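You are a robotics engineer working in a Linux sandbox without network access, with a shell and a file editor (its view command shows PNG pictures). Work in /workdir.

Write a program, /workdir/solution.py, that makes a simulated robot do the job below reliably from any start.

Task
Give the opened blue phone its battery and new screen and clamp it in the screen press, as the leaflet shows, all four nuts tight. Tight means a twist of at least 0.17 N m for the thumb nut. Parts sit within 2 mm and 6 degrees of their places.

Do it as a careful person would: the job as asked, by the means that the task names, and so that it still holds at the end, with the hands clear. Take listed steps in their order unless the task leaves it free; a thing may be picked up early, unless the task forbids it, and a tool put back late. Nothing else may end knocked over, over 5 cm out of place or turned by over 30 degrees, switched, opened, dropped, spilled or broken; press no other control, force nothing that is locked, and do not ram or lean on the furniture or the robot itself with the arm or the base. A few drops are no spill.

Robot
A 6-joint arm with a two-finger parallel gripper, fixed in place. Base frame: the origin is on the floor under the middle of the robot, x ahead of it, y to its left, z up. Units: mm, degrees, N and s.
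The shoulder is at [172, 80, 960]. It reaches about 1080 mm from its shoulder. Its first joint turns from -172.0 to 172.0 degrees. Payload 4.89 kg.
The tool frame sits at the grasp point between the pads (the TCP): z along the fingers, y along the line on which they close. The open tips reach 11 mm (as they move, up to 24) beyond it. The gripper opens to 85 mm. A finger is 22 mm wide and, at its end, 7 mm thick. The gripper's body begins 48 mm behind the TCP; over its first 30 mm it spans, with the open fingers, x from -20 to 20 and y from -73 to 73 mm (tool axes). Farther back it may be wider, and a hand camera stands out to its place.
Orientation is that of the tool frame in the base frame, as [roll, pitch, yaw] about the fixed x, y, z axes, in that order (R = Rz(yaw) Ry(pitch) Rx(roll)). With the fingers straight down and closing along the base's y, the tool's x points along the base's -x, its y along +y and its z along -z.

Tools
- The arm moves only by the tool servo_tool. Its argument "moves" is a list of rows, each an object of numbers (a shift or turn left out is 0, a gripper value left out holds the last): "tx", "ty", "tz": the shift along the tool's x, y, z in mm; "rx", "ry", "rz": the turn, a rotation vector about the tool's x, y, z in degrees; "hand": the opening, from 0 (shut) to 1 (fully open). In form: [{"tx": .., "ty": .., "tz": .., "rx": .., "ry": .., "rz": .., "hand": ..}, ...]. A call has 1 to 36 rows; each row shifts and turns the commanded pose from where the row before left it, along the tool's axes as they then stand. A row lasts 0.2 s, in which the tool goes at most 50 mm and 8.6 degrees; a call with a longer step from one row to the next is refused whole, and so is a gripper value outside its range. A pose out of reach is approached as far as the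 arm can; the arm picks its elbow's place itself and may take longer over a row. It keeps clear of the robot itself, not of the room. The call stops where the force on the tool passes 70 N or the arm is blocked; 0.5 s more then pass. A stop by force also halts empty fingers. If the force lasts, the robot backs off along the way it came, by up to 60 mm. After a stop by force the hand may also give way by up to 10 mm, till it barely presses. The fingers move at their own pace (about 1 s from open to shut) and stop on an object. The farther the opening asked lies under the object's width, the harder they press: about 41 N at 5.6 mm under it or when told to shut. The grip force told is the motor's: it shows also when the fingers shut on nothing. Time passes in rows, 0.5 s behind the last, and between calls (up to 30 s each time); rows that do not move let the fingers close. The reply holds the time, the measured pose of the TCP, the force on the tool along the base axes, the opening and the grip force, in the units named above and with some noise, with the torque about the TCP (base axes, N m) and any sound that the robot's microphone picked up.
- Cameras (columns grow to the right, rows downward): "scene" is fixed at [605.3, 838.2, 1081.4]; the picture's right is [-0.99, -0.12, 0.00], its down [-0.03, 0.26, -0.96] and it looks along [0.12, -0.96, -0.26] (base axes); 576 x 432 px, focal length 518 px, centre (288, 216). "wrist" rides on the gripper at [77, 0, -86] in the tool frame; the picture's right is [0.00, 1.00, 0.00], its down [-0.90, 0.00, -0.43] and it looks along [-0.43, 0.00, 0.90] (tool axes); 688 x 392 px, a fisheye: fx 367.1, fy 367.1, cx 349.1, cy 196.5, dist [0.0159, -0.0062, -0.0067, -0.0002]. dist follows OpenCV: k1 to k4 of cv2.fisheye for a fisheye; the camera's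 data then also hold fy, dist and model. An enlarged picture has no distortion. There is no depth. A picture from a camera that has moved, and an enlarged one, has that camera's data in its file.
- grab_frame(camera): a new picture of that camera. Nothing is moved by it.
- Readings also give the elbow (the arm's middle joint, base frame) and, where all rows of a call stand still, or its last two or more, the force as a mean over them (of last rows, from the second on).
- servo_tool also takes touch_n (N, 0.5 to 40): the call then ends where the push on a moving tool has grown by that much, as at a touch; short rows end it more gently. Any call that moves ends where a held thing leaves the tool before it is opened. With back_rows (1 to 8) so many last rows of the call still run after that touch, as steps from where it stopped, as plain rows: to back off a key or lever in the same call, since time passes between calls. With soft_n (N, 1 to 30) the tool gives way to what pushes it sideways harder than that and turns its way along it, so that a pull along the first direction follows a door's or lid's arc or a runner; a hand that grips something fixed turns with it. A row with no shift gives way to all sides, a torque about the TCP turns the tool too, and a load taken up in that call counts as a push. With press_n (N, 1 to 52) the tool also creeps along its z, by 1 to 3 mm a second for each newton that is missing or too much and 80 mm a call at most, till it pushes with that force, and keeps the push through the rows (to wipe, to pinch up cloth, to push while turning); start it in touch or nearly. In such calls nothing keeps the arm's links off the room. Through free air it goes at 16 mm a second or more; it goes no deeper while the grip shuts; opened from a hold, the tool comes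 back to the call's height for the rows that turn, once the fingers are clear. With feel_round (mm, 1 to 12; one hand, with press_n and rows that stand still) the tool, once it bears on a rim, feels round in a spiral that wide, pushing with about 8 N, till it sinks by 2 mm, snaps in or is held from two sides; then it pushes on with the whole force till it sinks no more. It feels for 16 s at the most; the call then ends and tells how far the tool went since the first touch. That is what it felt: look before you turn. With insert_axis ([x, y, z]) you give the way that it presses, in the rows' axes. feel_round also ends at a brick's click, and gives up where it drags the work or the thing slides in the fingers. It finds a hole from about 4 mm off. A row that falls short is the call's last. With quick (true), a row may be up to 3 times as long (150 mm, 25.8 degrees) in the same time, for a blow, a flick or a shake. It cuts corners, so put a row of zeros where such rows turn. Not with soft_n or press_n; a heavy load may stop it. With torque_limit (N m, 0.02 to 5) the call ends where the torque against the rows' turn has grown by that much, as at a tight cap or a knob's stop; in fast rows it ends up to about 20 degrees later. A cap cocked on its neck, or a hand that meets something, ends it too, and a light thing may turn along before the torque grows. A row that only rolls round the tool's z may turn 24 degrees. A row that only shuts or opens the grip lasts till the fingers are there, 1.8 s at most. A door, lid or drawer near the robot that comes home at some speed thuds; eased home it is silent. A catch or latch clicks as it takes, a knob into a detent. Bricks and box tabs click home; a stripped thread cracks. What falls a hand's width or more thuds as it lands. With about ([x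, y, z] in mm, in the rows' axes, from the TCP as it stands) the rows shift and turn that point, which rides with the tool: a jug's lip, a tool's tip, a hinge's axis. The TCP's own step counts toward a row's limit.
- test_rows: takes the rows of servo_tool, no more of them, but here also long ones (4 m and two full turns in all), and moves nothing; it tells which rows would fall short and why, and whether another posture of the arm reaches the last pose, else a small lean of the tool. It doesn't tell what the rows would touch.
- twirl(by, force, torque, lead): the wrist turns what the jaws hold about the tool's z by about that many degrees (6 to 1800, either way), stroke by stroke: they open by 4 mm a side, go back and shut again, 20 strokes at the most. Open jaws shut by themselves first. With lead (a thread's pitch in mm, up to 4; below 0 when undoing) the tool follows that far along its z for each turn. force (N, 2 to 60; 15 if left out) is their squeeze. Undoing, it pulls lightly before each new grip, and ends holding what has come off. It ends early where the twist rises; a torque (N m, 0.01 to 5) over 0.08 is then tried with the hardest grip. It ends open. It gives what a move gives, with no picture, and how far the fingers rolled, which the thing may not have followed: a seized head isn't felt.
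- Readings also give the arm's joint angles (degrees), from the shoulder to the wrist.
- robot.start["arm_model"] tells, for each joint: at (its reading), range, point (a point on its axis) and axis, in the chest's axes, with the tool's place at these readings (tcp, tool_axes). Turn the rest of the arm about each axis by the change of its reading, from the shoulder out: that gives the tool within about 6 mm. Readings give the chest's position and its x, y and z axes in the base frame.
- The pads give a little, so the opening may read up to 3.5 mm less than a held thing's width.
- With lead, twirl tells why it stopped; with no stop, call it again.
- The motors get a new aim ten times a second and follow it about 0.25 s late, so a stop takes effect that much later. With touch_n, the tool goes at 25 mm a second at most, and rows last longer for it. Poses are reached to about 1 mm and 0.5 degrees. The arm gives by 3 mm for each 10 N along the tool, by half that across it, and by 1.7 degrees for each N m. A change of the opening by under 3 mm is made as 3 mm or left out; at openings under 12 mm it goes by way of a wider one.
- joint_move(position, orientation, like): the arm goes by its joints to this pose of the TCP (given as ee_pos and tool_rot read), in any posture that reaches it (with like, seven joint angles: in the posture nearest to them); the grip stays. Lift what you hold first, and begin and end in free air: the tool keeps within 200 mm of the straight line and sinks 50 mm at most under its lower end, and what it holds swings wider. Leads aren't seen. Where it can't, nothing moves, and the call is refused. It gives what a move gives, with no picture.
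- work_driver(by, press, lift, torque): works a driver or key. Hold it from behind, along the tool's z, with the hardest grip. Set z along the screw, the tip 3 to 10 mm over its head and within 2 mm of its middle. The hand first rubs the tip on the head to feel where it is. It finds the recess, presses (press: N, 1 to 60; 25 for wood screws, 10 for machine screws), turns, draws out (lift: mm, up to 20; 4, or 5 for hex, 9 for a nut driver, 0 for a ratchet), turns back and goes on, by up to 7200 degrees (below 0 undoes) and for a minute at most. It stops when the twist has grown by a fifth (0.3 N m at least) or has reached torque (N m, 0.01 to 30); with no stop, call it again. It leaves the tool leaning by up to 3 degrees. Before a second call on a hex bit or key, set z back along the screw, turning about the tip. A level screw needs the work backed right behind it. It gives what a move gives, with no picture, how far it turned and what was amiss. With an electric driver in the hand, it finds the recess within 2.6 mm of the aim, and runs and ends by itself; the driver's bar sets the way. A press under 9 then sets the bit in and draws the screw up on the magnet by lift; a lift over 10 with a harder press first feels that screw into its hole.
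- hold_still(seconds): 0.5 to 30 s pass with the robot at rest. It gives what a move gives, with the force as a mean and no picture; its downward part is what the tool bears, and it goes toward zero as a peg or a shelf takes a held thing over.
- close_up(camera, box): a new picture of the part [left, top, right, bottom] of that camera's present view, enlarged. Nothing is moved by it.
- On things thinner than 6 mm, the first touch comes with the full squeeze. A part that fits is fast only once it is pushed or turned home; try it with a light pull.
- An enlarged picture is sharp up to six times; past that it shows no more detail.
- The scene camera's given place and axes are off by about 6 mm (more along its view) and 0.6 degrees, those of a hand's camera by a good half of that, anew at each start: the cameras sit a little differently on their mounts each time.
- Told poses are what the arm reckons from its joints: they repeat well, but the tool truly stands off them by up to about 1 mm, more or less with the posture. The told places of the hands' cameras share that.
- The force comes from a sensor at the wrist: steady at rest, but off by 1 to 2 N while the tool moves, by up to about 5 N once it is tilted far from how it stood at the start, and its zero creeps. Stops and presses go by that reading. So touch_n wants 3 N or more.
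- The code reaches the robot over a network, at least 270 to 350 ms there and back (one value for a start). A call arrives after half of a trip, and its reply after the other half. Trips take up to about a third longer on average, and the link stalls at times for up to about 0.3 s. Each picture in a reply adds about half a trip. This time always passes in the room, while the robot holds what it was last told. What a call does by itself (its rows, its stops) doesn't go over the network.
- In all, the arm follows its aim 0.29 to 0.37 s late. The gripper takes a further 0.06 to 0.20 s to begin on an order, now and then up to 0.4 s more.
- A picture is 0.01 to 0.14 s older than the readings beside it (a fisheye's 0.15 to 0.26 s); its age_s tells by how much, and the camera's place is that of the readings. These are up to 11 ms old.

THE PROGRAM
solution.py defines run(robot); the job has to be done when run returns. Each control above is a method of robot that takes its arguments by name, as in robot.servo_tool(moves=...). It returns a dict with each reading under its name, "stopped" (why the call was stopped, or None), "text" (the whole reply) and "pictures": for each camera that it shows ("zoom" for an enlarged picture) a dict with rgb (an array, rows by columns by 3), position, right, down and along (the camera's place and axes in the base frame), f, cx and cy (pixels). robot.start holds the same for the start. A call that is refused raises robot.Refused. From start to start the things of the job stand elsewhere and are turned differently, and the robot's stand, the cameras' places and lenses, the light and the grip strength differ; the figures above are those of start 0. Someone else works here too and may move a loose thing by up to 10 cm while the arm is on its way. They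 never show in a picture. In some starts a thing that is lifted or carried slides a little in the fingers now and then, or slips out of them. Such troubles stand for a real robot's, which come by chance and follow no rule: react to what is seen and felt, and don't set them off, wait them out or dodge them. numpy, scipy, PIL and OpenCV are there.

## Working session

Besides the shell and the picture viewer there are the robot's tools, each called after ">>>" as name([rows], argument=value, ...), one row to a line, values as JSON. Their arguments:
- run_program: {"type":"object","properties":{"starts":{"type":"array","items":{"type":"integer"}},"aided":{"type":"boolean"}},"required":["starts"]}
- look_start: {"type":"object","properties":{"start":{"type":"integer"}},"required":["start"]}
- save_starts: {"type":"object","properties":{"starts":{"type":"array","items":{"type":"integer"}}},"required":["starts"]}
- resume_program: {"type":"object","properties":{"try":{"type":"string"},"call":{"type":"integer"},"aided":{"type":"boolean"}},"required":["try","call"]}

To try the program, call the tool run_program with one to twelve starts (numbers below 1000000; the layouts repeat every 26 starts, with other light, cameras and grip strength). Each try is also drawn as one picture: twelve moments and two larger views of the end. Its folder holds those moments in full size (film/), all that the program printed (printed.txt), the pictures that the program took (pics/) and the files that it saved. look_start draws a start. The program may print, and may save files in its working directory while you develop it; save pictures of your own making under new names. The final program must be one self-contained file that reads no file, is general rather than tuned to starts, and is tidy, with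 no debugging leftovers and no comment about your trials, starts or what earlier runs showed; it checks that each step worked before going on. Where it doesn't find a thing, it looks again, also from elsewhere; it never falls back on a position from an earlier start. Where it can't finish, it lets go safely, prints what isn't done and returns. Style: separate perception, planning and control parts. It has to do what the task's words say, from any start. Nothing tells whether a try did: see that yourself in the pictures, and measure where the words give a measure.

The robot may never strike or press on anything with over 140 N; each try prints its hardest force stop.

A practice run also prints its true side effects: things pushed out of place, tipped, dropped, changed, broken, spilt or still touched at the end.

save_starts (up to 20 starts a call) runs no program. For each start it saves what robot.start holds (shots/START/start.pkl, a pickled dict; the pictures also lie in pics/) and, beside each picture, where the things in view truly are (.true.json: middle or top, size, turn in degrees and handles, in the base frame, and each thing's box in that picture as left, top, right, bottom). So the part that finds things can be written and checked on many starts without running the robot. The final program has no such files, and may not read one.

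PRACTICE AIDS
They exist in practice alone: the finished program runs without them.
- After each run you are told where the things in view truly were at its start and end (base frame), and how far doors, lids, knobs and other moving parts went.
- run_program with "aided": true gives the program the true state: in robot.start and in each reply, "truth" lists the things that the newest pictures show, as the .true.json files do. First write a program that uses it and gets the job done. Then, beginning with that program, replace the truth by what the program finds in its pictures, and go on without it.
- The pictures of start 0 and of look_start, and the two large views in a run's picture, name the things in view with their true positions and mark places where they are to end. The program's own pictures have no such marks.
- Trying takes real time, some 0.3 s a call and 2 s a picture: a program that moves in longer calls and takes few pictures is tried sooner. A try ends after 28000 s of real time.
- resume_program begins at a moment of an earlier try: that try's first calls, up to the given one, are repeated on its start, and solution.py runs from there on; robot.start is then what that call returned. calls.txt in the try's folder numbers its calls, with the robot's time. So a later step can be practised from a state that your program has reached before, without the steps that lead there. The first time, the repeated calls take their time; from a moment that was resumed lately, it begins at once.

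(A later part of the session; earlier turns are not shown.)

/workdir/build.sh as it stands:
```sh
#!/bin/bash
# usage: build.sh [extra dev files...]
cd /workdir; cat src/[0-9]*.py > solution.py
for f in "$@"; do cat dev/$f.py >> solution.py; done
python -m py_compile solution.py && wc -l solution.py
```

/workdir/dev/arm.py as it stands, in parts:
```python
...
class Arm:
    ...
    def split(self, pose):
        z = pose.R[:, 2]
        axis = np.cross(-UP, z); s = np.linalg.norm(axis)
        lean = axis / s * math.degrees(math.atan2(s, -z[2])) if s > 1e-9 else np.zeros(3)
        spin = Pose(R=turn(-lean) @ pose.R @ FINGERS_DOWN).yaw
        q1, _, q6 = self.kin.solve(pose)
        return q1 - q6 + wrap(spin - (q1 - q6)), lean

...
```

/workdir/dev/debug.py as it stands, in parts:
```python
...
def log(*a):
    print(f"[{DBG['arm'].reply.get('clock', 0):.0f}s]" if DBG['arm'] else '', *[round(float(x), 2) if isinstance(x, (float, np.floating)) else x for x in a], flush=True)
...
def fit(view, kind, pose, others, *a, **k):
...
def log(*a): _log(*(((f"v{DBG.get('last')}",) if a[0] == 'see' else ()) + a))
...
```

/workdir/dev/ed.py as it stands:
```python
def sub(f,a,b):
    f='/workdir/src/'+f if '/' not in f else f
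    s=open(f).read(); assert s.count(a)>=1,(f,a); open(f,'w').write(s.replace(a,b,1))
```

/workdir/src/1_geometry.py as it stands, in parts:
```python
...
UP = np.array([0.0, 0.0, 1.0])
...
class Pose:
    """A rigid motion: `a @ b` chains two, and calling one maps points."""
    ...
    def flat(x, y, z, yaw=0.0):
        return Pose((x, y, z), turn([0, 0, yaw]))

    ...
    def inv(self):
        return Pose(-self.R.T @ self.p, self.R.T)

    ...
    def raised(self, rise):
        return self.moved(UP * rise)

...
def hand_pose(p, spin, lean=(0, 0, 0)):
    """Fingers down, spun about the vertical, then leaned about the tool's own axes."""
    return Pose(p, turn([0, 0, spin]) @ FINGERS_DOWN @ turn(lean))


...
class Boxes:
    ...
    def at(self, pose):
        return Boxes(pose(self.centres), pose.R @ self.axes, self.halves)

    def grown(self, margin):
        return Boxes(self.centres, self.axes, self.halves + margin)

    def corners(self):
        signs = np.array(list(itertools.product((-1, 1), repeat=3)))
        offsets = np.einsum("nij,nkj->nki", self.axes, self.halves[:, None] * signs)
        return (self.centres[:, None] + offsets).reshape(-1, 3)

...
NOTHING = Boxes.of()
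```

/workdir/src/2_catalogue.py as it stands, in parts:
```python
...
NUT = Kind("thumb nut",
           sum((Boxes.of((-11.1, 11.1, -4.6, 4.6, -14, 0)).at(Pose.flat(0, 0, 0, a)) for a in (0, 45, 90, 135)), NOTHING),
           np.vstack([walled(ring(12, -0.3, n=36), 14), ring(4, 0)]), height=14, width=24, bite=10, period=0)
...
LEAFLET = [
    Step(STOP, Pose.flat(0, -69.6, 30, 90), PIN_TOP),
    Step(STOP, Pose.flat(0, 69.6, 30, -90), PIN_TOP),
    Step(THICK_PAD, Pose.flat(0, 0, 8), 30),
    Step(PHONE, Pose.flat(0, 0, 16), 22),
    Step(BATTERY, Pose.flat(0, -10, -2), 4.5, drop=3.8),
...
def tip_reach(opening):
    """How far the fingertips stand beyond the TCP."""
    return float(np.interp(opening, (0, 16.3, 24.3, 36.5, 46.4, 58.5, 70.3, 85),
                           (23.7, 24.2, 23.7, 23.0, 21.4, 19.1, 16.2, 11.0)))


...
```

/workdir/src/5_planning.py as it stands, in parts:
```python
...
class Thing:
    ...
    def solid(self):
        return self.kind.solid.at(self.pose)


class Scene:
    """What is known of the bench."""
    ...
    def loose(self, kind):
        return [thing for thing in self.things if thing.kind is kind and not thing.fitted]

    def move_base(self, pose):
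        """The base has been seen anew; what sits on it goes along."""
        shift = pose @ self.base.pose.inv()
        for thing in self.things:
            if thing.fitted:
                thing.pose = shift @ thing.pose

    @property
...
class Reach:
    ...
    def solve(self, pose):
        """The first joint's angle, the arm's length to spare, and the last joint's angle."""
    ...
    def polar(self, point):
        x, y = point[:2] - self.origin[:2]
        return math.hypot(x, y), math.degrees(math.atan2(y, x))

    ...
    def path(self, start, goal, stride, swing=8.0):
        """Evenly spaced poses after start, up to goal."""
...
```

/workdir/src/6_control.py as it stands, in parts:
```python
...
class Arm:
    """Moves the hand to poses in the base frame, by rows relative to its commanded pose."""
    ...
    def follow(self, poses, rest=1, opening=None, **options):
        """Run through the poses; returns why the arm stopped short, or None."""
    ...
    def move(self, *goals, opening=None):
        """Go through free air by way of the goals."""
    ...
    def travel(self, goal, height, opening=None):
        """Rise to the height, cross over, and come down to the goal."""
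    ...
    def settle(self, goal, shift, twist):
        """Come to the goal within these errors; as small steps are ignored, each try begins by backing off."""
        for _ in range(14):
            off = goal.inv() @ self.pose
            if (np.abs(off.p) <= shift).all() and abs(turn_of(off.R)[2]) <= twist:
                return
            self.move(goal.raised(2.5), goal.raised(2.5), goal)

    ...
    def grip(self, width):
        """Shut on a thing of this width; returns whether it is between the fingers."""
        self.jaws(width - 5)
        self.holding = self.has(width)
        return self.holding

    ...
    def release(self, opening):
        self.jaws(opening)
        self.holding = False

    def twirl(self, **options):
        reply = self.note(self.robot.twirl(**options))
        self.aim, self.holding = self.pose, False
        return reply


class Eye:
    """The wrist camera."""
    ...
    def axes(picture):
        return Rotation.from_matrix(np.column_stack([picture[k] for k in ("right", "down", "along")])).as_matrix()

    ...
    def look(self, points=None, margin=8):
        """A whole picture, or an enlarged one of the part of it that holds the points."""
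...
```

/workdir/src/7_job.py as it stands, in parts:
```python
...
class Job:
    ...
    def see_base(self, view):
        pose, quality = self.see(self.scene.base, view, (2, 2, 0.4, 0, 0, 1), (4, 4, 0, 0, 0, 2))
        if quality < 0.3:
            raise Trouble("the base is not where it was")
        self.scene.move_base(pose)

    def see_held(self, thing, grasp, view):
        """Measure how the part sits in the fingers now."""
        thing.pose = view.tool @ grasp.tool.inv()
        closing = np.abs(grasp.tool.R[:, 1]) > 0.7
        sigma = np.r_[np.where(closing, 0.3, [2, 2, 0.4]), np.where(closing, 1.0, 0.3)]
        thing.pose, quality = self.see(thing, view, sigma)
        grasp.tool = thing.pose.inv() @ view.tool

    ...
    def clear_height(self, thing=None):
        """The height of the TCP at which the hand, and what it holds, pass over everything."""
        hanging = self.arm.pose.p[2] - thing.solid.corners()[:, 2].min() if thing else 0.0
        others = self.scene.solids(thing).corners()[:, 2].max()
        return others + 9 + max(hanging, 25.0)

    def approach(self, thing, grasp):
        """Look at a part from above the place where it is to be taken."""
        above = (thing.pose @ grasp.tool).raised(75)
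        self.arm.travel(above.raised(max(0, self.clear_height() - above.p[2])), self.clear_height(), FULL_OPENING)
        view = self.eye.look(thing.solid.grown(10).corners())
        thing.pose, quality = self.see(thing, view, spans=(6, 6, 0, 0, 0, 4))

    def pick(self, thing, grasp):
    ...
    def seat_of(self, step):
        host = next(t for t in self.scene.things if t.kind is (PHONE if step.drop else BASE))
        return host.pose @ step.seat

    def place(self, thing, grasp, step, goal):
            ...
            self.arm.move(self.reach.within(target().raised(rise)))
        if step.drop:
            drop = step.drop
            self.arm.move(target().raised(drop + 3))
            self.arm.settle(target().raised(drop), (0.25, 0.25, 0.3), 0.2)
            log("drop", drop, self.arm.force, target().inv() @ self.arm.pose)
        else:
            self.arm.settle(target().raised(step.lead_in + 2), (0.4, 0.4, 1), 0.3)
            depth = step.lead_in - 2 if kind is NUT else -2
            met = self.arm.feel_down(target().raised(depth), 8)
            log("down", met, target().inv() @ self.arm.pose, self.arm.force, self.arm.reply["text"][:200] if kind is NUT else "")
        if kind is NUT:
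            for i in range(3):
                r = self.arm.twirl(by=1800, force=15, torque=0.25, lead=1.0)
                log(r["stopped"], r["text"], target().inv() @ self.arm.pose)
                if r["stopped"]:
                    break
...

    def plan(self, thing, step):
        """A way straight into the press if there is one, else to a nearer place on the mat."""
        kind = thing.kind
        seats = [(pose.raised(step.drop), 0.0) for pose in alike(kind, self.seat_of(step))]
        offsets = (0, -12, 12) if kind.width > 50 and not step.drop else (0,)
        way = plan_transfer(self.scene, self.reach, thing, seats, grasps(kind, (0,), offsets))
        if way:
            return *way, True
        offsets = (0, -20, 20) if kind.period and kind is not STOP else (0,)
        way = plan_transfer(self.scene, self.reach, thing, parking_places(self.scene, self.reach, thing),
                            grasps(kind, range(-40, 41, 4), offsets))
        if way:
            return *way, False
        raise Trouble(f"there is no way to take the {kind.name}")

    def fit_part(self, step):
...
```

View /tmp/a.png

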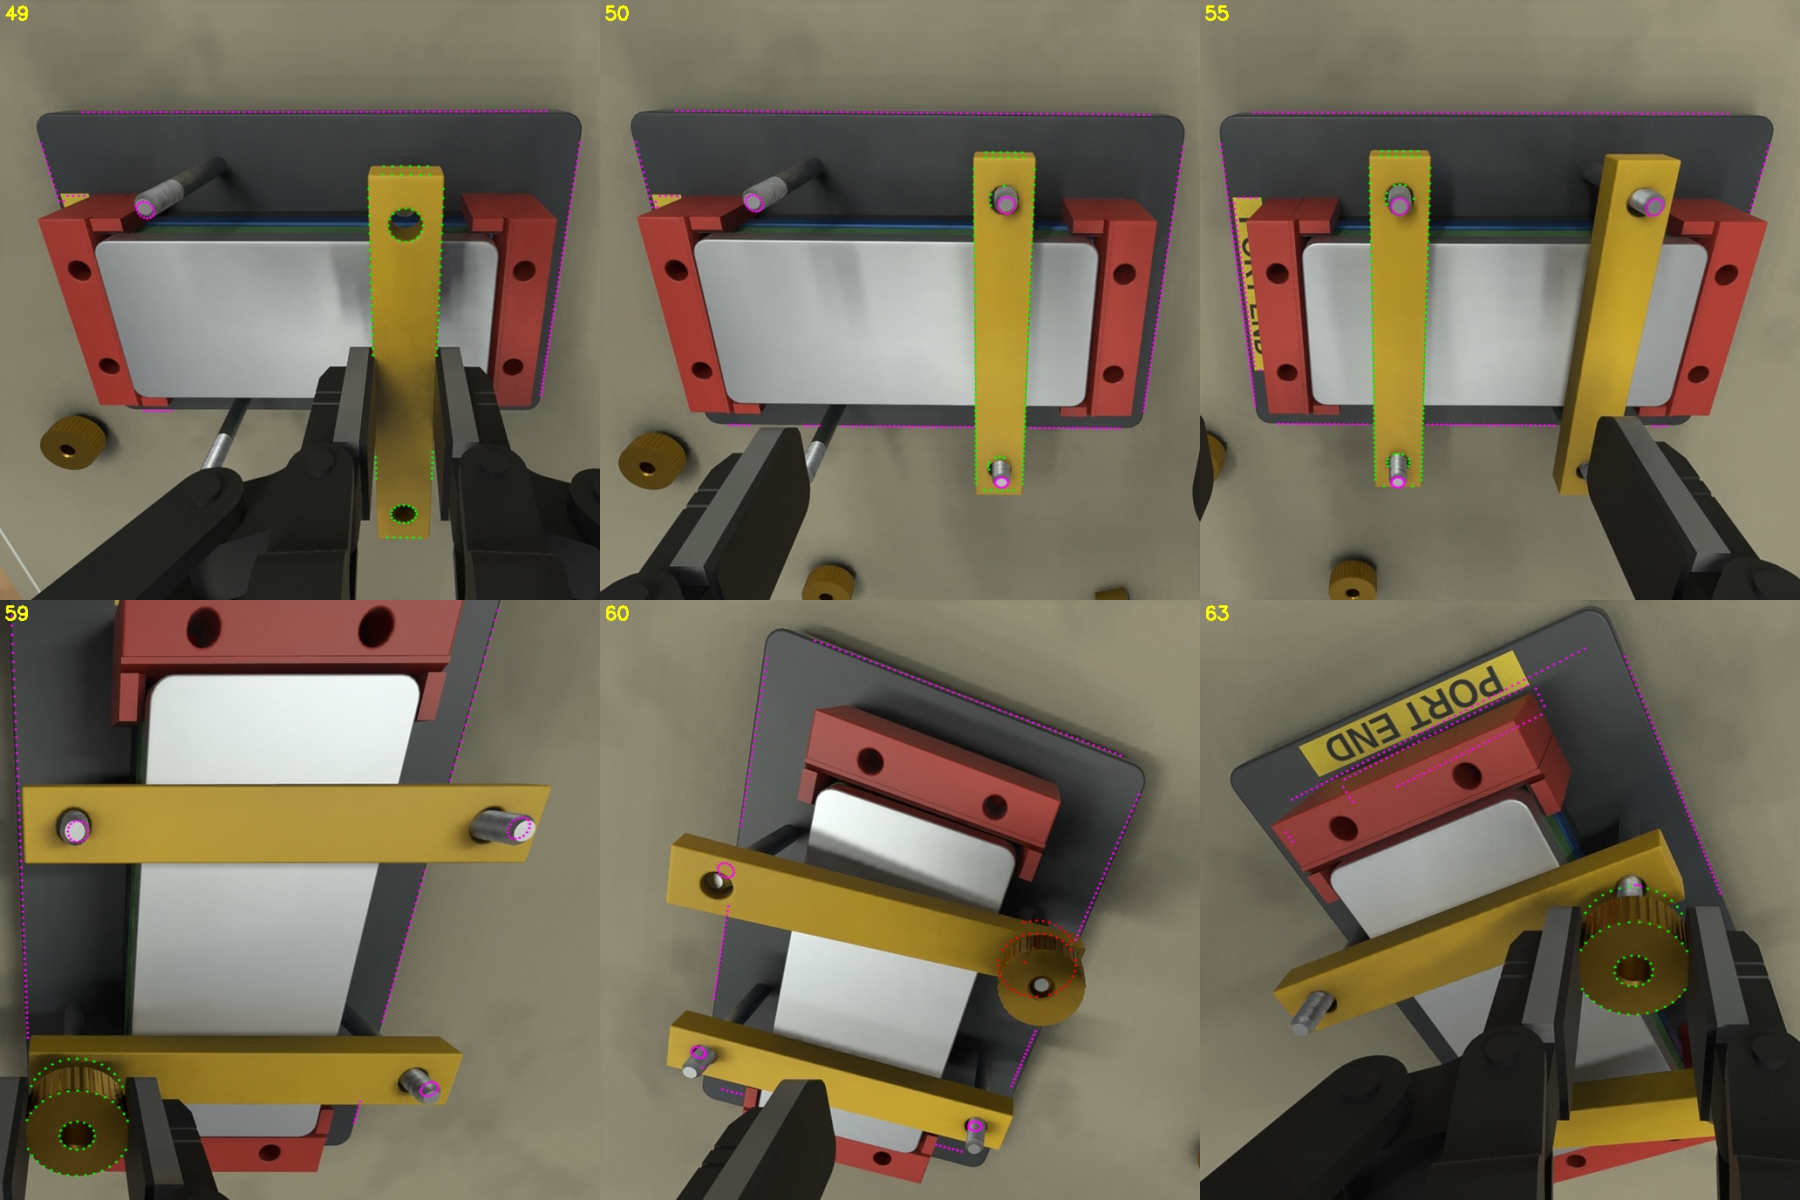

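```bash
cd /workdir; grep 'see press base' runs/015_start0/log.txt | tail -8; for d in runs/010*; do ls -la --time-style=full-iso $d/pics | sed -n '4p;$p' | awk '{print $7,$9}'; ls -la --time-style=full-iso $d/data.pkl $d/solution.py $d/film.png| awk '{print $7,$9}'; done; nproc; uptime
```

```text
[316s] v50 see press base <817.88 -50.73 755.61 r -0.0 -0.0 yaw -94.56> 0.85 <-0.21 0.42 -0.63 r 0.0 0.0 yaw -0.06>
[333s] v53 see press base <817.63 -50.56 755.83 r -0.0 -0.0 yaw -94.60> 0.78 <-0.14 -0.26 0.22 r 0.0 0.0 yaw -0.04>
[335s] v54 see press base <817.36 -50.50 755.96 r -0.0 -0.0 yaw -94.65> 0.84 <-0.05 -0.27 0.14 r 0.0 0.0 yaw -0.04>
[371s] v55 see press base <817.59 -49.93 756.16 r -0.0 -0.0 yaw -94.57> 0.79 <-0.58 0.18 0.19 r 0.0 0.0 yaw 0.12>
[387s] v58 see press base <817.52 -49.61 755.76 r -0.0 -0.0 yaw -94.47> 0.79 <-0.31 -0.10 -0.39 r 0.0 0.0 yaw 0.18>
[389s] v59 see press base <816.83 -49.68 756.20 r -0.0 -0.0 yaw -94.19> 0.8 <0.11 -0.67 0.43 r 0.0 0.0 yaw 0.55>
[614s] v60 see press base <820.72 -49.79 756.52 r -0.0 -0.0 yaw -94.05> 0.55 <-0.14 3.73 0.29 r 0.0 0.0 yaw 0.93>
[633s] v63 see press base <818.73 -46.90 756.51 r -0.0 -0.0 yaw -91.34> 0.48 <-2.64 -2.04 -0.00 r 0.0 0.0 yaw 4.85>
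00:00:00.000000000 000_scene.json
00:00:00.000000000 056_zoom.png
15:10:31.602659369 runs/010_start0/data.pkl
00:00:00.000000000 runs/010_start0/film.png
15:09:09.766757803 runs/010_start0/solution.py
00:00:00.000000000 000_scene.json
00:00:00.000000000 056_zoom.png
15:10:32.210659394 runs/010_start2/data.pkl
00:00:00.000000000 runs/010_start2/film.png
15:09:09.239084305 runs/010_start2/solution.py
00:00:00.000000000 000_scene.json
00:00:00.000000000 056_zoom.png
15:10:26.978659174 runs/010_start23/data.pkl
00:00:00.000000000 runs/010_start23/film.png
15:09:09.594815220 runs/010_start23/solution.py
00:00:00.000000000 000_scene.json
00:00:00.000000000 056_zoom.png
15:10:35.378659528 runs/010_start7/data.pkl
00:00:00.000000000 runs/010_start7/film.png
15:09:11.778513552 runs/010_start7/solution.py
2
 15:55:03 up  1:08,  0 users,  load average: 0.00, 0.00, 0.00
```

View /workdir/runs/015_start0/film.png

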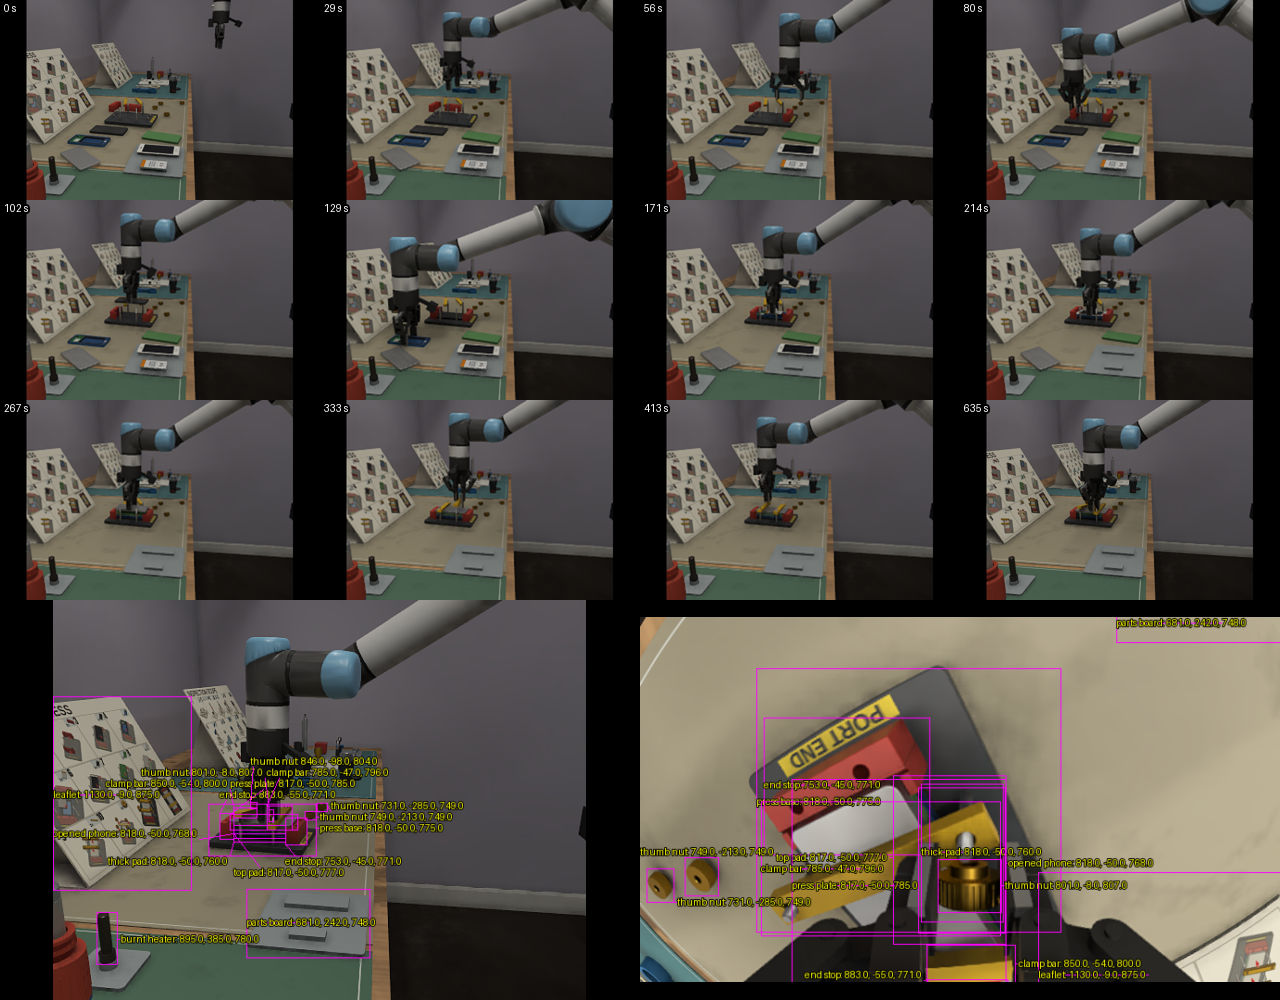

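```bash
cd /workdir; python - <<'E'
import sys; sys.path.insert(0,'dev')
from ed import sub
sub('5_planning.py',"""                thing.pose = shift @ thing.pose
""","""                thing.pose = pose if thing is self.base else shift @ thing.pose
""")
E
cat > dev/x_nut.py <<'E'
def xrun(self):
    self.survey(); a=self.arm
    step=LEAFLET[-1]
    thing = min(self.scene.loose(NUT), key=lambda t: self.reach.polar(t.pose.p)[0])
    self.approach(thing, self.plan(thing, step)[0])
    grasp, goal, direct = self.plan(thing, step)
    self.pick(thing, grasp)
    turned = self.seat_of(step).inv() @ goal
    target=lambda: self.seat_of(step) @ turned @ grasp.tool
    a.travel(target().raised(30), self.clear_height(thing))
    view = self.eye.look(np.vstack([self.scene.base.solid.corners(), self.arm.pose([[40, 0, 20]])]))
    self.see_held(thing, grasp, view); self.see_base(view)
    def st(m): log(m,'off',(target().inv()@a.pose).p*[1,1,-1],a.force,a.reply['ft_torque'],a.opening,a.squeeze,a.reply['stopped'],[l for l in a.reply['text'].split('\n') if 'sound' in l or 'hear' in l])
    a.move(target().raised(18)); a.settle(target().raised(18),(.3,.3,1),1); st('hover')
    for h in (16,14.5,13,11.5,10,8.5):
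        a.move(target().raised(h)); st(f'h{h}')
        if a.force[2]>5: break
    def nutz():
        keep=a.aim
        a.release(36); a.move(keep.raised(40)); v=self.eye.look(NUT.solid.at(self.seat_of(step).raised(5)).grown(12).corners())
        thing.pose=max((fit(v,NUT,self.seat_of(step).raised(z),NOTHING,(.3,.3,2,2,2,0)) for z in range(12,-8,-2)),key=lambda t:t[1])[0]
        log('nut at',self.seat_of(step).inv()@thing.pose)
        return thing.pose
    P=nutz()
    az=self.reach.solve(a.aim)[0]
    for i in range(3):
        p=np.r_[self.seat_of(step).p[:2],P.p[2]-10+tip_reach(24)]
        g=hand_pose(p,az+165); a.move(g.raised(30)); a.move(g); st('down')
        a.grip(24); st('grip')
        r=a.follow([hand_pose(p-UP*k*22/360*1.5,az+165-22*k) for k in range(1,16)],rest=0,torque_limit=.1); st('turned'); log(r)
        P=nutz()
Job.run=xrun
E
./build.sh debug aided x_nut
```

```text
1039 solution.py
```

>>> run_program(starts=[0,3], aided=true)

```text
start 0: the program ran to its end; ended at 119 s after 54 calls; force stops 0; side effects: none; picture: runs/016_start0/film.png
truly, at the start (base frame, mm): press base middle [818.0, -50.0, 775.0], turned -95.0 degrees; end stop middle [840.0, -169.0, 757.0], turned 169.0 degrees; end stop middle [926.0, -177.0, 757.0], turned -101.0 degrees; thick pad middle [873.0, 68.0, 746.0], turned 86.0 degrees; top pad middle [683.0, 99.0, 746.0], turned -101.0 degrees; opened phone middle [907.0, 158.0, 746.0], turned -94.0 degrees; flat battery middle [682.0, 290.0, 756.0], turned -91.0 degrees; new screen middle [680.0, 204.0, 755.0], turned -91.0 degrees; press plate middle [889.0, 268.0, 746.0], turned -129.0 degrees; clamp bar middle [841.0, -306.0, 747.0], turned -65.0 degrees; clamp bar middle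 [907.0, -288.0, 747.0], turned 103.0 degrees; thumb nut middle [629.0, -313.0, 749.0], turned 128.0 degrees; thumb nut middle [731.0, -285.0, 749.0], turned 32.0 degrees; thumb nut middle [687.0, -125.0, 749.0], turned 155.0 degrees; thumb nut middle [749.0, -213.0, 749.0], turned -145.0 degrees; zoom lens middle [690.0, -554.0, 789.0], turned -90.0 degrees
truly, at the end (base frame, mm): press base middle [818.0, -50.0, 775.0], turned -95.0 degrees; end stop middle [840.0, -169.0, 757.0], turned 169.0 degrees; end stop middle [926.0, -177.0, 757.0], turned -101.0 degrees; thick pad middle [873.0, 68.0, 746.0], turned 86.0 degrees; top pad middle [683.0, 99.0, 746.0], turned -101.0 degrees; opened phone middle [907.0, 158.0, 746.0], turned -94.0 degrees; flat battery middle [682.0, 290.0, 756.0], turned -91.0 degrees; new screen middle [680.0, 204.0, 755.0], turned -91.0 degrees; press plate middle [889.0, 268.0, 746.0], turned -129.0 degrees; clamp bar middle [841.0, -306.0, 747.0], turned -65.0 degrees; clamp bar middle [907.0, -288.0, 747.0], turned 103.0 degrees; thumb nut middle [629.0, -313.0, 749.0], turned 128.0 degrees; thumb nut middle [731.0, -285.0, 749.0], turned 32.0 degrees; thumb nut middle [782.0, -92.0, 809.0], turned -95.0 degrees; thumb nut middle [749.0, -213.0, 749.0], turned -145.0 degrees; leaflet middle [1130.0, -9.0, 875.0], turned -90.0 degrees

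start 3: the program ran to its end; ended at 115 s after 53 calls; force stops 0; side effects: none; picture: runs/016_start3/film.png
truly, at the start (base frame, mm): press base middle [819.0, 96.0, 775.0], turned -78.0 degrees; end stop middle [640.0, 99.0, 757.0], turned -11.0 degrees; end stop middle [803.0, -185.0, 757.0], turned 115.0 degrees; thick pad middle [816.0, 223.0, 746.0], turned -90.0 degrees; top pad middle [629.0, 182.0, 746.0], turned -87.0 degrees; opened phone middle [815.0, 303.0, 746.0], turned 94.0 degrees; flat battery middle [653.0, 430.0, 756.0], turned -90.0 degrees; new screen middle [653.0, 344.0, 755.0], turned -90.0 degrees; press plate middle [827.0, 437.0, 746.0], turned 75.0 degrees; clamp bar middle [645.0, 29.0, 747.0], turned -26.0 degrees; clamp bar middle [886.0, -54.0, 747.0], turned -11.0 degrees; thumb nut middle [769.0, -72.0, 749.0], turned 129.0 degrees; thumb nut middle [899.0, -127.0, 749.0], turned 124.0 degrees; thumb nut middle [699.0, -99.0, 749.0], turned 143.0 degrees; thumb nut middle [910.0, -204.0, 749.0], turned -25.0 degrees; parts board middle [653.0, 382.0, 748.0], turned -90.0 degrees
truly, at the end (base frame, mm): press base middle [819.0, 96.0, 775.0], turned -78.0 degrees; end stop middle [640.0, 99.0, 757.0], turned -11.0 degrees; end stop middle [803.0, -185.0, 757.0], turned 115.0 degrees; thick pad middle [816.0, 223.0, 746.0], turned -90.0 degrees; top pad middle [629.0, 182.0, 746.0], turned -87.0 degrees; opened phone middle [815.0, 303.0, 746.0], turned 94.0 degrees; flat battery middle [653.0, 430.0, 756.0], turned -90.0 degrees; new screen middle [653.0, 344.0, 755.0], turned -90.0 degrees; press plate middle [827.0, 437.0, 746.0], turned 75.0 degrees; clamp bar middle [645.0, 29.0, 747.0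], turned -26.0 degrees; clamp bar middle [886.0, -54.0, 747.0], turned -11.0 degrees; thumb nut middle [769.0, -72.0, 749.0], turned 129.0 degrees; thumb nut middle [899.0, -127.0, 749.0], turned 124.0 degrees; thumb nut middle [797.0, 45.0, 809.0], turned -108.0 degrees; thumb nut middle [910.0, -204.0, 749.0], turned -25.0 degrees; leaflet middle [1111.0, 26.0, 875.0], turned -94.0 degrees
```

```bash
cd /workdir; cut -c1-220 runs/016*/log.txt
```

```text
[23s] calibrated <817.54 -49.84 755.99 r -0.0 -0.0 yaw -94.64> 0.91 [ 77.78  -1.42 -83.85]
[29s] v6 see thumb nut <686.98 -125.15 756.16 r 0.0 0.0 yaw 155.00> 0.81 <-0.04 0.15 0.16 r 0.0 0.0 yaw -0.00>
[32s] v7 see thumb nut <686.81 -125.06 756.17 r 0.0 0.0 yaw 155.00> 0.74 <0.19 -0.02 0.01 r 0.0 0.0 yaw -0.00>
[38s] gripped 23.9 24.5 [-0.4  0.1  2.6]
[41s] v8 see thumb nut <781.63 -91.77 843.27 r 0.0 -0.1 yaw 175.55> 0.71 <-0.13 -0.01 -0.00 r 0.0 0.0 yaw 0.00>
[41s] v8 see press base <817.40 -49.89 756.34 r -0.0 -0.0 yaw -94.68> 0.91 <0.05 -0.13 0.35 r 0.0 0.0 yaw -0.04>
[47s] hover off [-0.    0.25 18.03] [ 0.2  0.1 -0.3] [-0.03, 0.01, 0.03] 23.9 24.2 None []
[48s] h16 off [-0.04 -0.05 16.13] [ 0.1 -0.1 -0.5] [0.0, -0.01, 0.02] 23.9 24.6 None []
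[49s] h14.5 off [-0.    0.45 15.03] [ 0.1  0.3 -0.6] [-0.06, -0.03, 0.04] 23.9 24.2 None []
[51s] h13 off [-0.14  0.06 12.73] [ 0.   0.1 -0.3] [-0.05, -0.03, 0.02] 23.9 24.7 None []
[52s] h11.5 off [-0.05  0.05 11.73] [ 0.   0.  -0.4] [-0.02, -0.03, 0.02] 23.9 24.6 None []
[54s] h10 off [-0.05  0.05  9.43] [ 0.1  0.1 -0.3] [-0.03, 0.01, 0.02] 23.9 24.2 None []
[55s] h8.5 off [ 0.03 -0.06  8.53] [ 0.1  0.3 -0.3] [-0.02, -0.02, 0.01] 23.9 24.3 None []
[58s] nut at <-0.07 0.00 6.17 r 0.0 0.1 yaw 0.00>
[65s] down off [ 0.12 -0.07  6.23] [-0.1  0.   0.3] [-0.02, -0.04, 0.02] 36.1 0.0 None []
[68s] grip off [-0.05  0.25  6.43] [-0.1  0.   0. ] [-0.01, -0.04, 0.02] 23.9 24.5 None []
[72s] turned off [0.14 0.13 5.73] [0.1 0.6 2.9] [-0.08, -0.02, 0.06] 23.9 24.3 None []
[72s] None
[74s] nut at <0.04 -0.01 4.80 r -0.5 0.3 yaw -0.00>
[87s] down off [-0.05  0.25  5.73] [0.  0.4 0.4] [-0.08, -0.03, 0.02] 36.1 0.1 None []
[89s] grip off [-0.05  0.25  5.83] [0.1 0.2 0.1] [-0.06, -0.02, 0.01] 23.9 24.5 None []
[93s] turned off [-0.06  0.15  5.13] [-0.3  0.3  2.8] [-0.02, -0.06, 0.04] 23.9 24.5 None []
[93s] None
[96s] nut at <0.03 0.01 4.09 r -0.1 -0.2 yaw 0.00>
[109s] down off [ 0.42 -0.09  4.83] [-0.2  0.1  0.1] [-0.04, -0.04, 0.02] 36.1 0.0 None []
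[111s] grip off [0.24 0.22 5.03] [-0.4  3.2  0.4] [0.1, -0.04, 0.03] 23.9 24.1 None []
[115s] turned off [ 0.21 -0.18  4.03] [-0.5  0.1  2.6] [0.0, -0.03, 0.03] 23.9 24.8 None []
[115s] None
[118s] nut at <-0.14 -0.04 3.07 r -0.4 0.3 yaw -0.00>
[22s] calibrated <818.83 96.25 754.79 r 0.0 0.0 yaw -78.69> 0.89 [ 77.75  -0.75 -82.37]
[29s] v6 see thumb nut <698.47 -98.81 755.91 r 0.0 0.0 yaw 143.00> 0.75 <0.53 0.17 -0.09 r 0.0 0.0 yaw 0.00>
[32s] v7 see thumb nut <698.05 -98.53 755.88 r 0.0 0.0 yaw 143.00> 0.75 <0.51 0.03 -0.04 r 0.0 0.0 yaw 0.00>
[39s] gripped 23.0 17.3 [ 0.2 -0.2  0.7]
[42s] v8 see thumb nut <795.93 46.38 841.34 r 0.1 0.0 yaw 161.26> 0.69 <-0.25 -0.05 -0.03 r -0.0 -0.2 yaw 0.00>
[42s] v8 see press base <819.04 96.39 755.07 r 0.0 0.0 yaw -78.71> 0.92 <-0.10 0.24 0.28 r 0.0 0.0 yaw -0.02>
[44s] hover off [ 0.08  0.15 18.18] [0.3 0.  0.7] [-0.01, 0.03, 0.02] 23.0 16.9 None []
[46s] h16 off [ 0.2   0.14 16.08] [ 0.3 -0.4  0.3] [0.06, 0.05, 0.01] 23.0 16.6 None []
[47s] h14.5 off [ 0.32  0.34 14.98] [ 0.3 -0.4  0.4] [0.07, 0.05, 0.0] 23.0 16.7 None []
[48s] h13 off [ 0.12 -0.05 12.68] [-0.1 -0.6  0.4] [0.1, -0.01, 0.02] 23.0 16.8 None []
[50s] h11.5 off [-0.43  0.69 11.77] [ 0.2 -0.5 -0.1] [0.08, 0.03, 0.02] 23.0 16.7 None []
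[51s] h10 off [-0.19 -0.62  9.57] [-0.6 -0.1  0.3] [0.01, -0.09, 0.01] 23.0 16.8 None []
[52s] h8.5 off [0.36 0.15 8.58] [ 0.3 -0.8  0. ] [0.04, 0.03, 0.0] 23.0 17.5 None []
[55s] nut at <0.06 0.10 6.32 r -0.2 -0.2 yaw 0.00>
[62s] down off [0.1  0.47 6.78] [-0.1 -0.3  0.5] [0.05, 0.0, 0.0] 35.6 0.1 None []
[64s] grip off [0.18 0.16 6.88] [-0.7 -1.6  0.5] [0.0, 0.01, -0.01] 24.1 19.5 None []
[69s] turned off [ 0.06 -0.33  5.77] [ 0.5 -0.1  3.6] [-0.04, 0.05, 0.03] 24.1 19.3 None []
[69s] None
[72s] nut at <0.20 -0.08 4.61 r -0.7 0.3 yaw -0.00>
[84s] down off [-0.41  0.2   5.77] [ 0.1 -0.7  0.7] [0.11, -0.01, 0.02] 36.0 0.0 None []
[86s] grip off [-0.24 -0.31  5.97] [-0.3 -0.9  0.7] [0.05, -0.03, 0.01] 24.1 17.8 None []
[90s] turned off [-0.13 -0.22  5.07] [0.  0.  3.7] [-0.01, -0.02, 0.03] 24.1 17.4 None []
[90s] None
[93s] nut at <0.17 -0.00 3.00 r -1.0 0.4 yaw -0.00>
[106s] down off [ 0.79 -0.27  2.28] [ 0.4 -0.4  0.6] [0.04, 0.04, 0.01] 36.0 0.1 None []
[108s] grip off [0.71 0.03 2.48] [-1.1  1.8  0.9] [0.12, 0.03, 0.0] 24.1 16.7 None []
[112s] turned off [ 0.39 -0.45  1.28] [-2.5 -2.5  0.4] [0.07, 0.01, 0.04] 24.1 16.8 None []
[112s] None
[114s] nut at <0.31 0.05 2.67 r -0.4 0.1 yaw -0.00>
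```

```bash
cd /workdir; sed -n 208,215p runs/015_start0/calls.txt; python - <<'E'
import sys; sys.path.insert(0,'dev')
from ed import sub
sub('6_control.py',"""    def twirl(self""",'''    def roll(self, angle, sink=0.0, **options):
        """Turn about the tool's own axis, clockwise from above, while sinking."""
        n = max(1, math.ceil(abs(angle) / 23))
        return self.follow([self.aim @ Pose.flat(0, 0, sink * k / n, angle * k / n) for k in range(1, n + 1)],
                           rest=0, **options)

    def twirl(self''')
sub('7_job.py',"""            for i in range(3):
                r = self.arm.twirl(by=1800, force=15, torque=0.25, lead=1.0)
                log(r["stopped"], r["text"], target().inv() @ self.arm.pose)
                if r["stopped"]:
                    break
""","""            self.spin_down(5.3)
""")
sub('7_job.py',"depth = step.lead_in - 2 if kind is NUT else -2","depth = 4 if kind is NUT else -2")
sub('7_job.py',"""    def plan(self""",'''    def spin_down(self, turns):
        """Run the nut in the fingers down its thread in long strokes; stops early if it binds."""
        left = 360.0 * turns
        while left > 1:
            stroke = min(left, 165 - self.reach.solve(self.arm.aim)[2])
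            bound = stroke > 1 and self.arm.roll(stroke, stroke / 360, torque_limit=0.1)
            log("stroke", stroke, bound, self.arm.force, self.arm.reply["ft_torque"], self.arm.pose)
            self.arm.release(NUT.width + 8)
            left -= max(stroke, 0)
            if bound:
                break
            if left > 1:
                self.arm.roll(-min(left, 165 + self.reach.solve(self.arm.aim)[2]))
                self.arm.grip(NUT.width)

    def plan(self''')
E
cat > dev/x_nut2.py <<'E'
def xrun(self):
    a=self.arm; T=a.robot.close_up(camera='scene',box=[0,0,576,432])['truth']
    self.eye.mount.p[:]=[77.86,-1.51,-83.55]
    import pickle
    m=pickle.load(open('/workdir/runs/015_start0/v050.pkl','rb'))['mount'] if False else MOUNT
    self.eye.mount=Pose(*m)
    self.scene=Scene(Pose.flat(817.6,-49.9,756,-94.57))
    for s in LEAFLET[:10]: self.scene.things.append(Thing(s.kind,self.seat_of(s),True))
    for p in [(629,-313),(731,-285),(687,-125),(749,-213)]: self.scene.things.append(Thing(NUT,Pose.flat(*p,756,0)))
    for step in LEAFLET[10:]: self.fit_part(step)
Job.run=xrun
def einit(self,arm):
    self.arm=arm; self.lens=arm.robot.grab_frame(camera='wrist')['pictures']['wrist']
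    told = arm.pose.inv() @ Pose(self.lens["position"], self.axes(self.lens)); self.told_turn, self.mount = TOLD, told
Eye.__init__=einit
_ai=Arm.__init__
def ainit(self,robot):
    r=robot.hold_still(seconds=.5); robot.start.update({k:v for k,v in r.items() if k!='pictures'}); robot.start['arm_model']=MODEL; _ai(self,robot)
Arm.__init__=ainit
E
python - <<'E'
import pickle,sys,numpy as np
sys.path.insert(0,'/workdir/dev'); from arm import *
m=pickle.load(open('/workdir/runs/015_start0/v050.pkl','rb'))['mount']
s=pickle.load(open('/workdir/shots/0/start.pkl','rb')); p=s['pictures']['wrist']
T=Rotation.from_euler('xyz',s['tool_rot'],degrees=True).as_matrix().T@Rotation.from_matrix(np.column_stack([p[k] for k in('right','down','along')])).as_matrix()
open('/workdir/dev/const0.py','w').write(f"MOUNT={[m[0].tolist(),m[1].tolist()]}\nTOLD=np.array({T.tolist()})\nMODEL={ {k:np.array(v).tolist() for k,v in s['arm_model'].items()} }\n")
E
./build.sh debug aided const0 x_nut2
```

```text
208 362.1 s servo_tool
209 365.2 s servo_tool
210 367.0 s servo_tool
211 368.8 s servo_tool
212 371.0 s servo_tool
213 371.4 s close_up
214 375.2 s servo_tool
215 375.6 s close_up
1046 solution.py
```

>>> resume_program(try="015_start0", call=213, aided=true)

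```text
start 0: the program ran to its end; ended at 794 s after 188 calls; force stops 0; side effects: none; picture: runs/017_start0/film.png
truly, at the start (base frame, mm): press base middle [818.0, -50.0, 775.0], turned -95.0 degrees; end stop middle [840.0, -169.0, 757.0], turned 169.0 degrees; end stop middle [926.0, -177.0, 757.0], turned -101.0 degrees; thick pad middle [873.0, 68.0, 746.0], turned 86.0 degrees; top pad middle [683.0, 99.0, 746.0], turned -101.0 degrees; opened phone middle [907.0, 158.0, 746.0], turned -94.0 degrees; flat battery middle [682.0, 290.0, 756.0], turned -91.0 degrees; new screen middle [680.0, 204.0, 755.0], turned -91.0 degrees; press plate middle [889.0, 268.0, 746.0], turned -129.0 degrees; clamp bar middle [841.0, -306.0, 747.0], turned -65.0 degrees; clamp bar middle [907.0, -288.0, 747.0], turned 103.0 degrees; thumb nut middle [629.0, -313.0, 749.0], turned 128.0 degrees; thumb nut middle [731.0, -285.0, 749.0], turned 32.0 degrees; thumb nut middle [687.0, -125.0, 749.0], turned 155.0 degrees; thumb nut middle [749.0, -213.0, 749.0], turned -145.0 degrees; zoom lens middle [690.0, -554.0, 789.0], turned -90.0 degrees
truly, at the end (base frame, mm): press base middle [818.0, -50.0, 775.0], turned -95.0 degrees; end stop middle [753.0, -45.0, 771.0], turned 85.0 degrees; end stop middle [882.0, -56.0, 771.0], turned -95.0 degrees; thick pad middle [818.0, -51.0, 760.0], turned 85.0 degrees; top pad middle [817.0, -51.0, 777.0], turned -95.0 degrees; opened phone middle [818.0, -50.0, 768.0], turned -95.0 degrees; new screen middle [818.0, -50.0, 772.0], turned -95.0 degrees; press plate middle [817.0, -50.0, 785.0], turned -95.0 degrees; clamp bar middle [849.0, -53.0, 794.0], turned -95.0 degrees; clamp bar middle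 [786.0, -47.0, 794.0], turned 86.0 degrees; thumb nut middle [790.0, -3.0, 807.0], turned 40.0 degrees; thumb nut middle [782.0, -92.0, 807.0], turned -51.0 degrees; thumb nut middle [846.0, -98.0, 807.0], turned 39.0 degrees; thumb nut middle [853.0, -8.0, 807.0], turned 139.0 degrees; leaflet middle [1130.0, -9.0, 875.0], turned -90.0 degrees; parts board middle [681.0, 242.0, 748.0], turned -91.0 degrees
```

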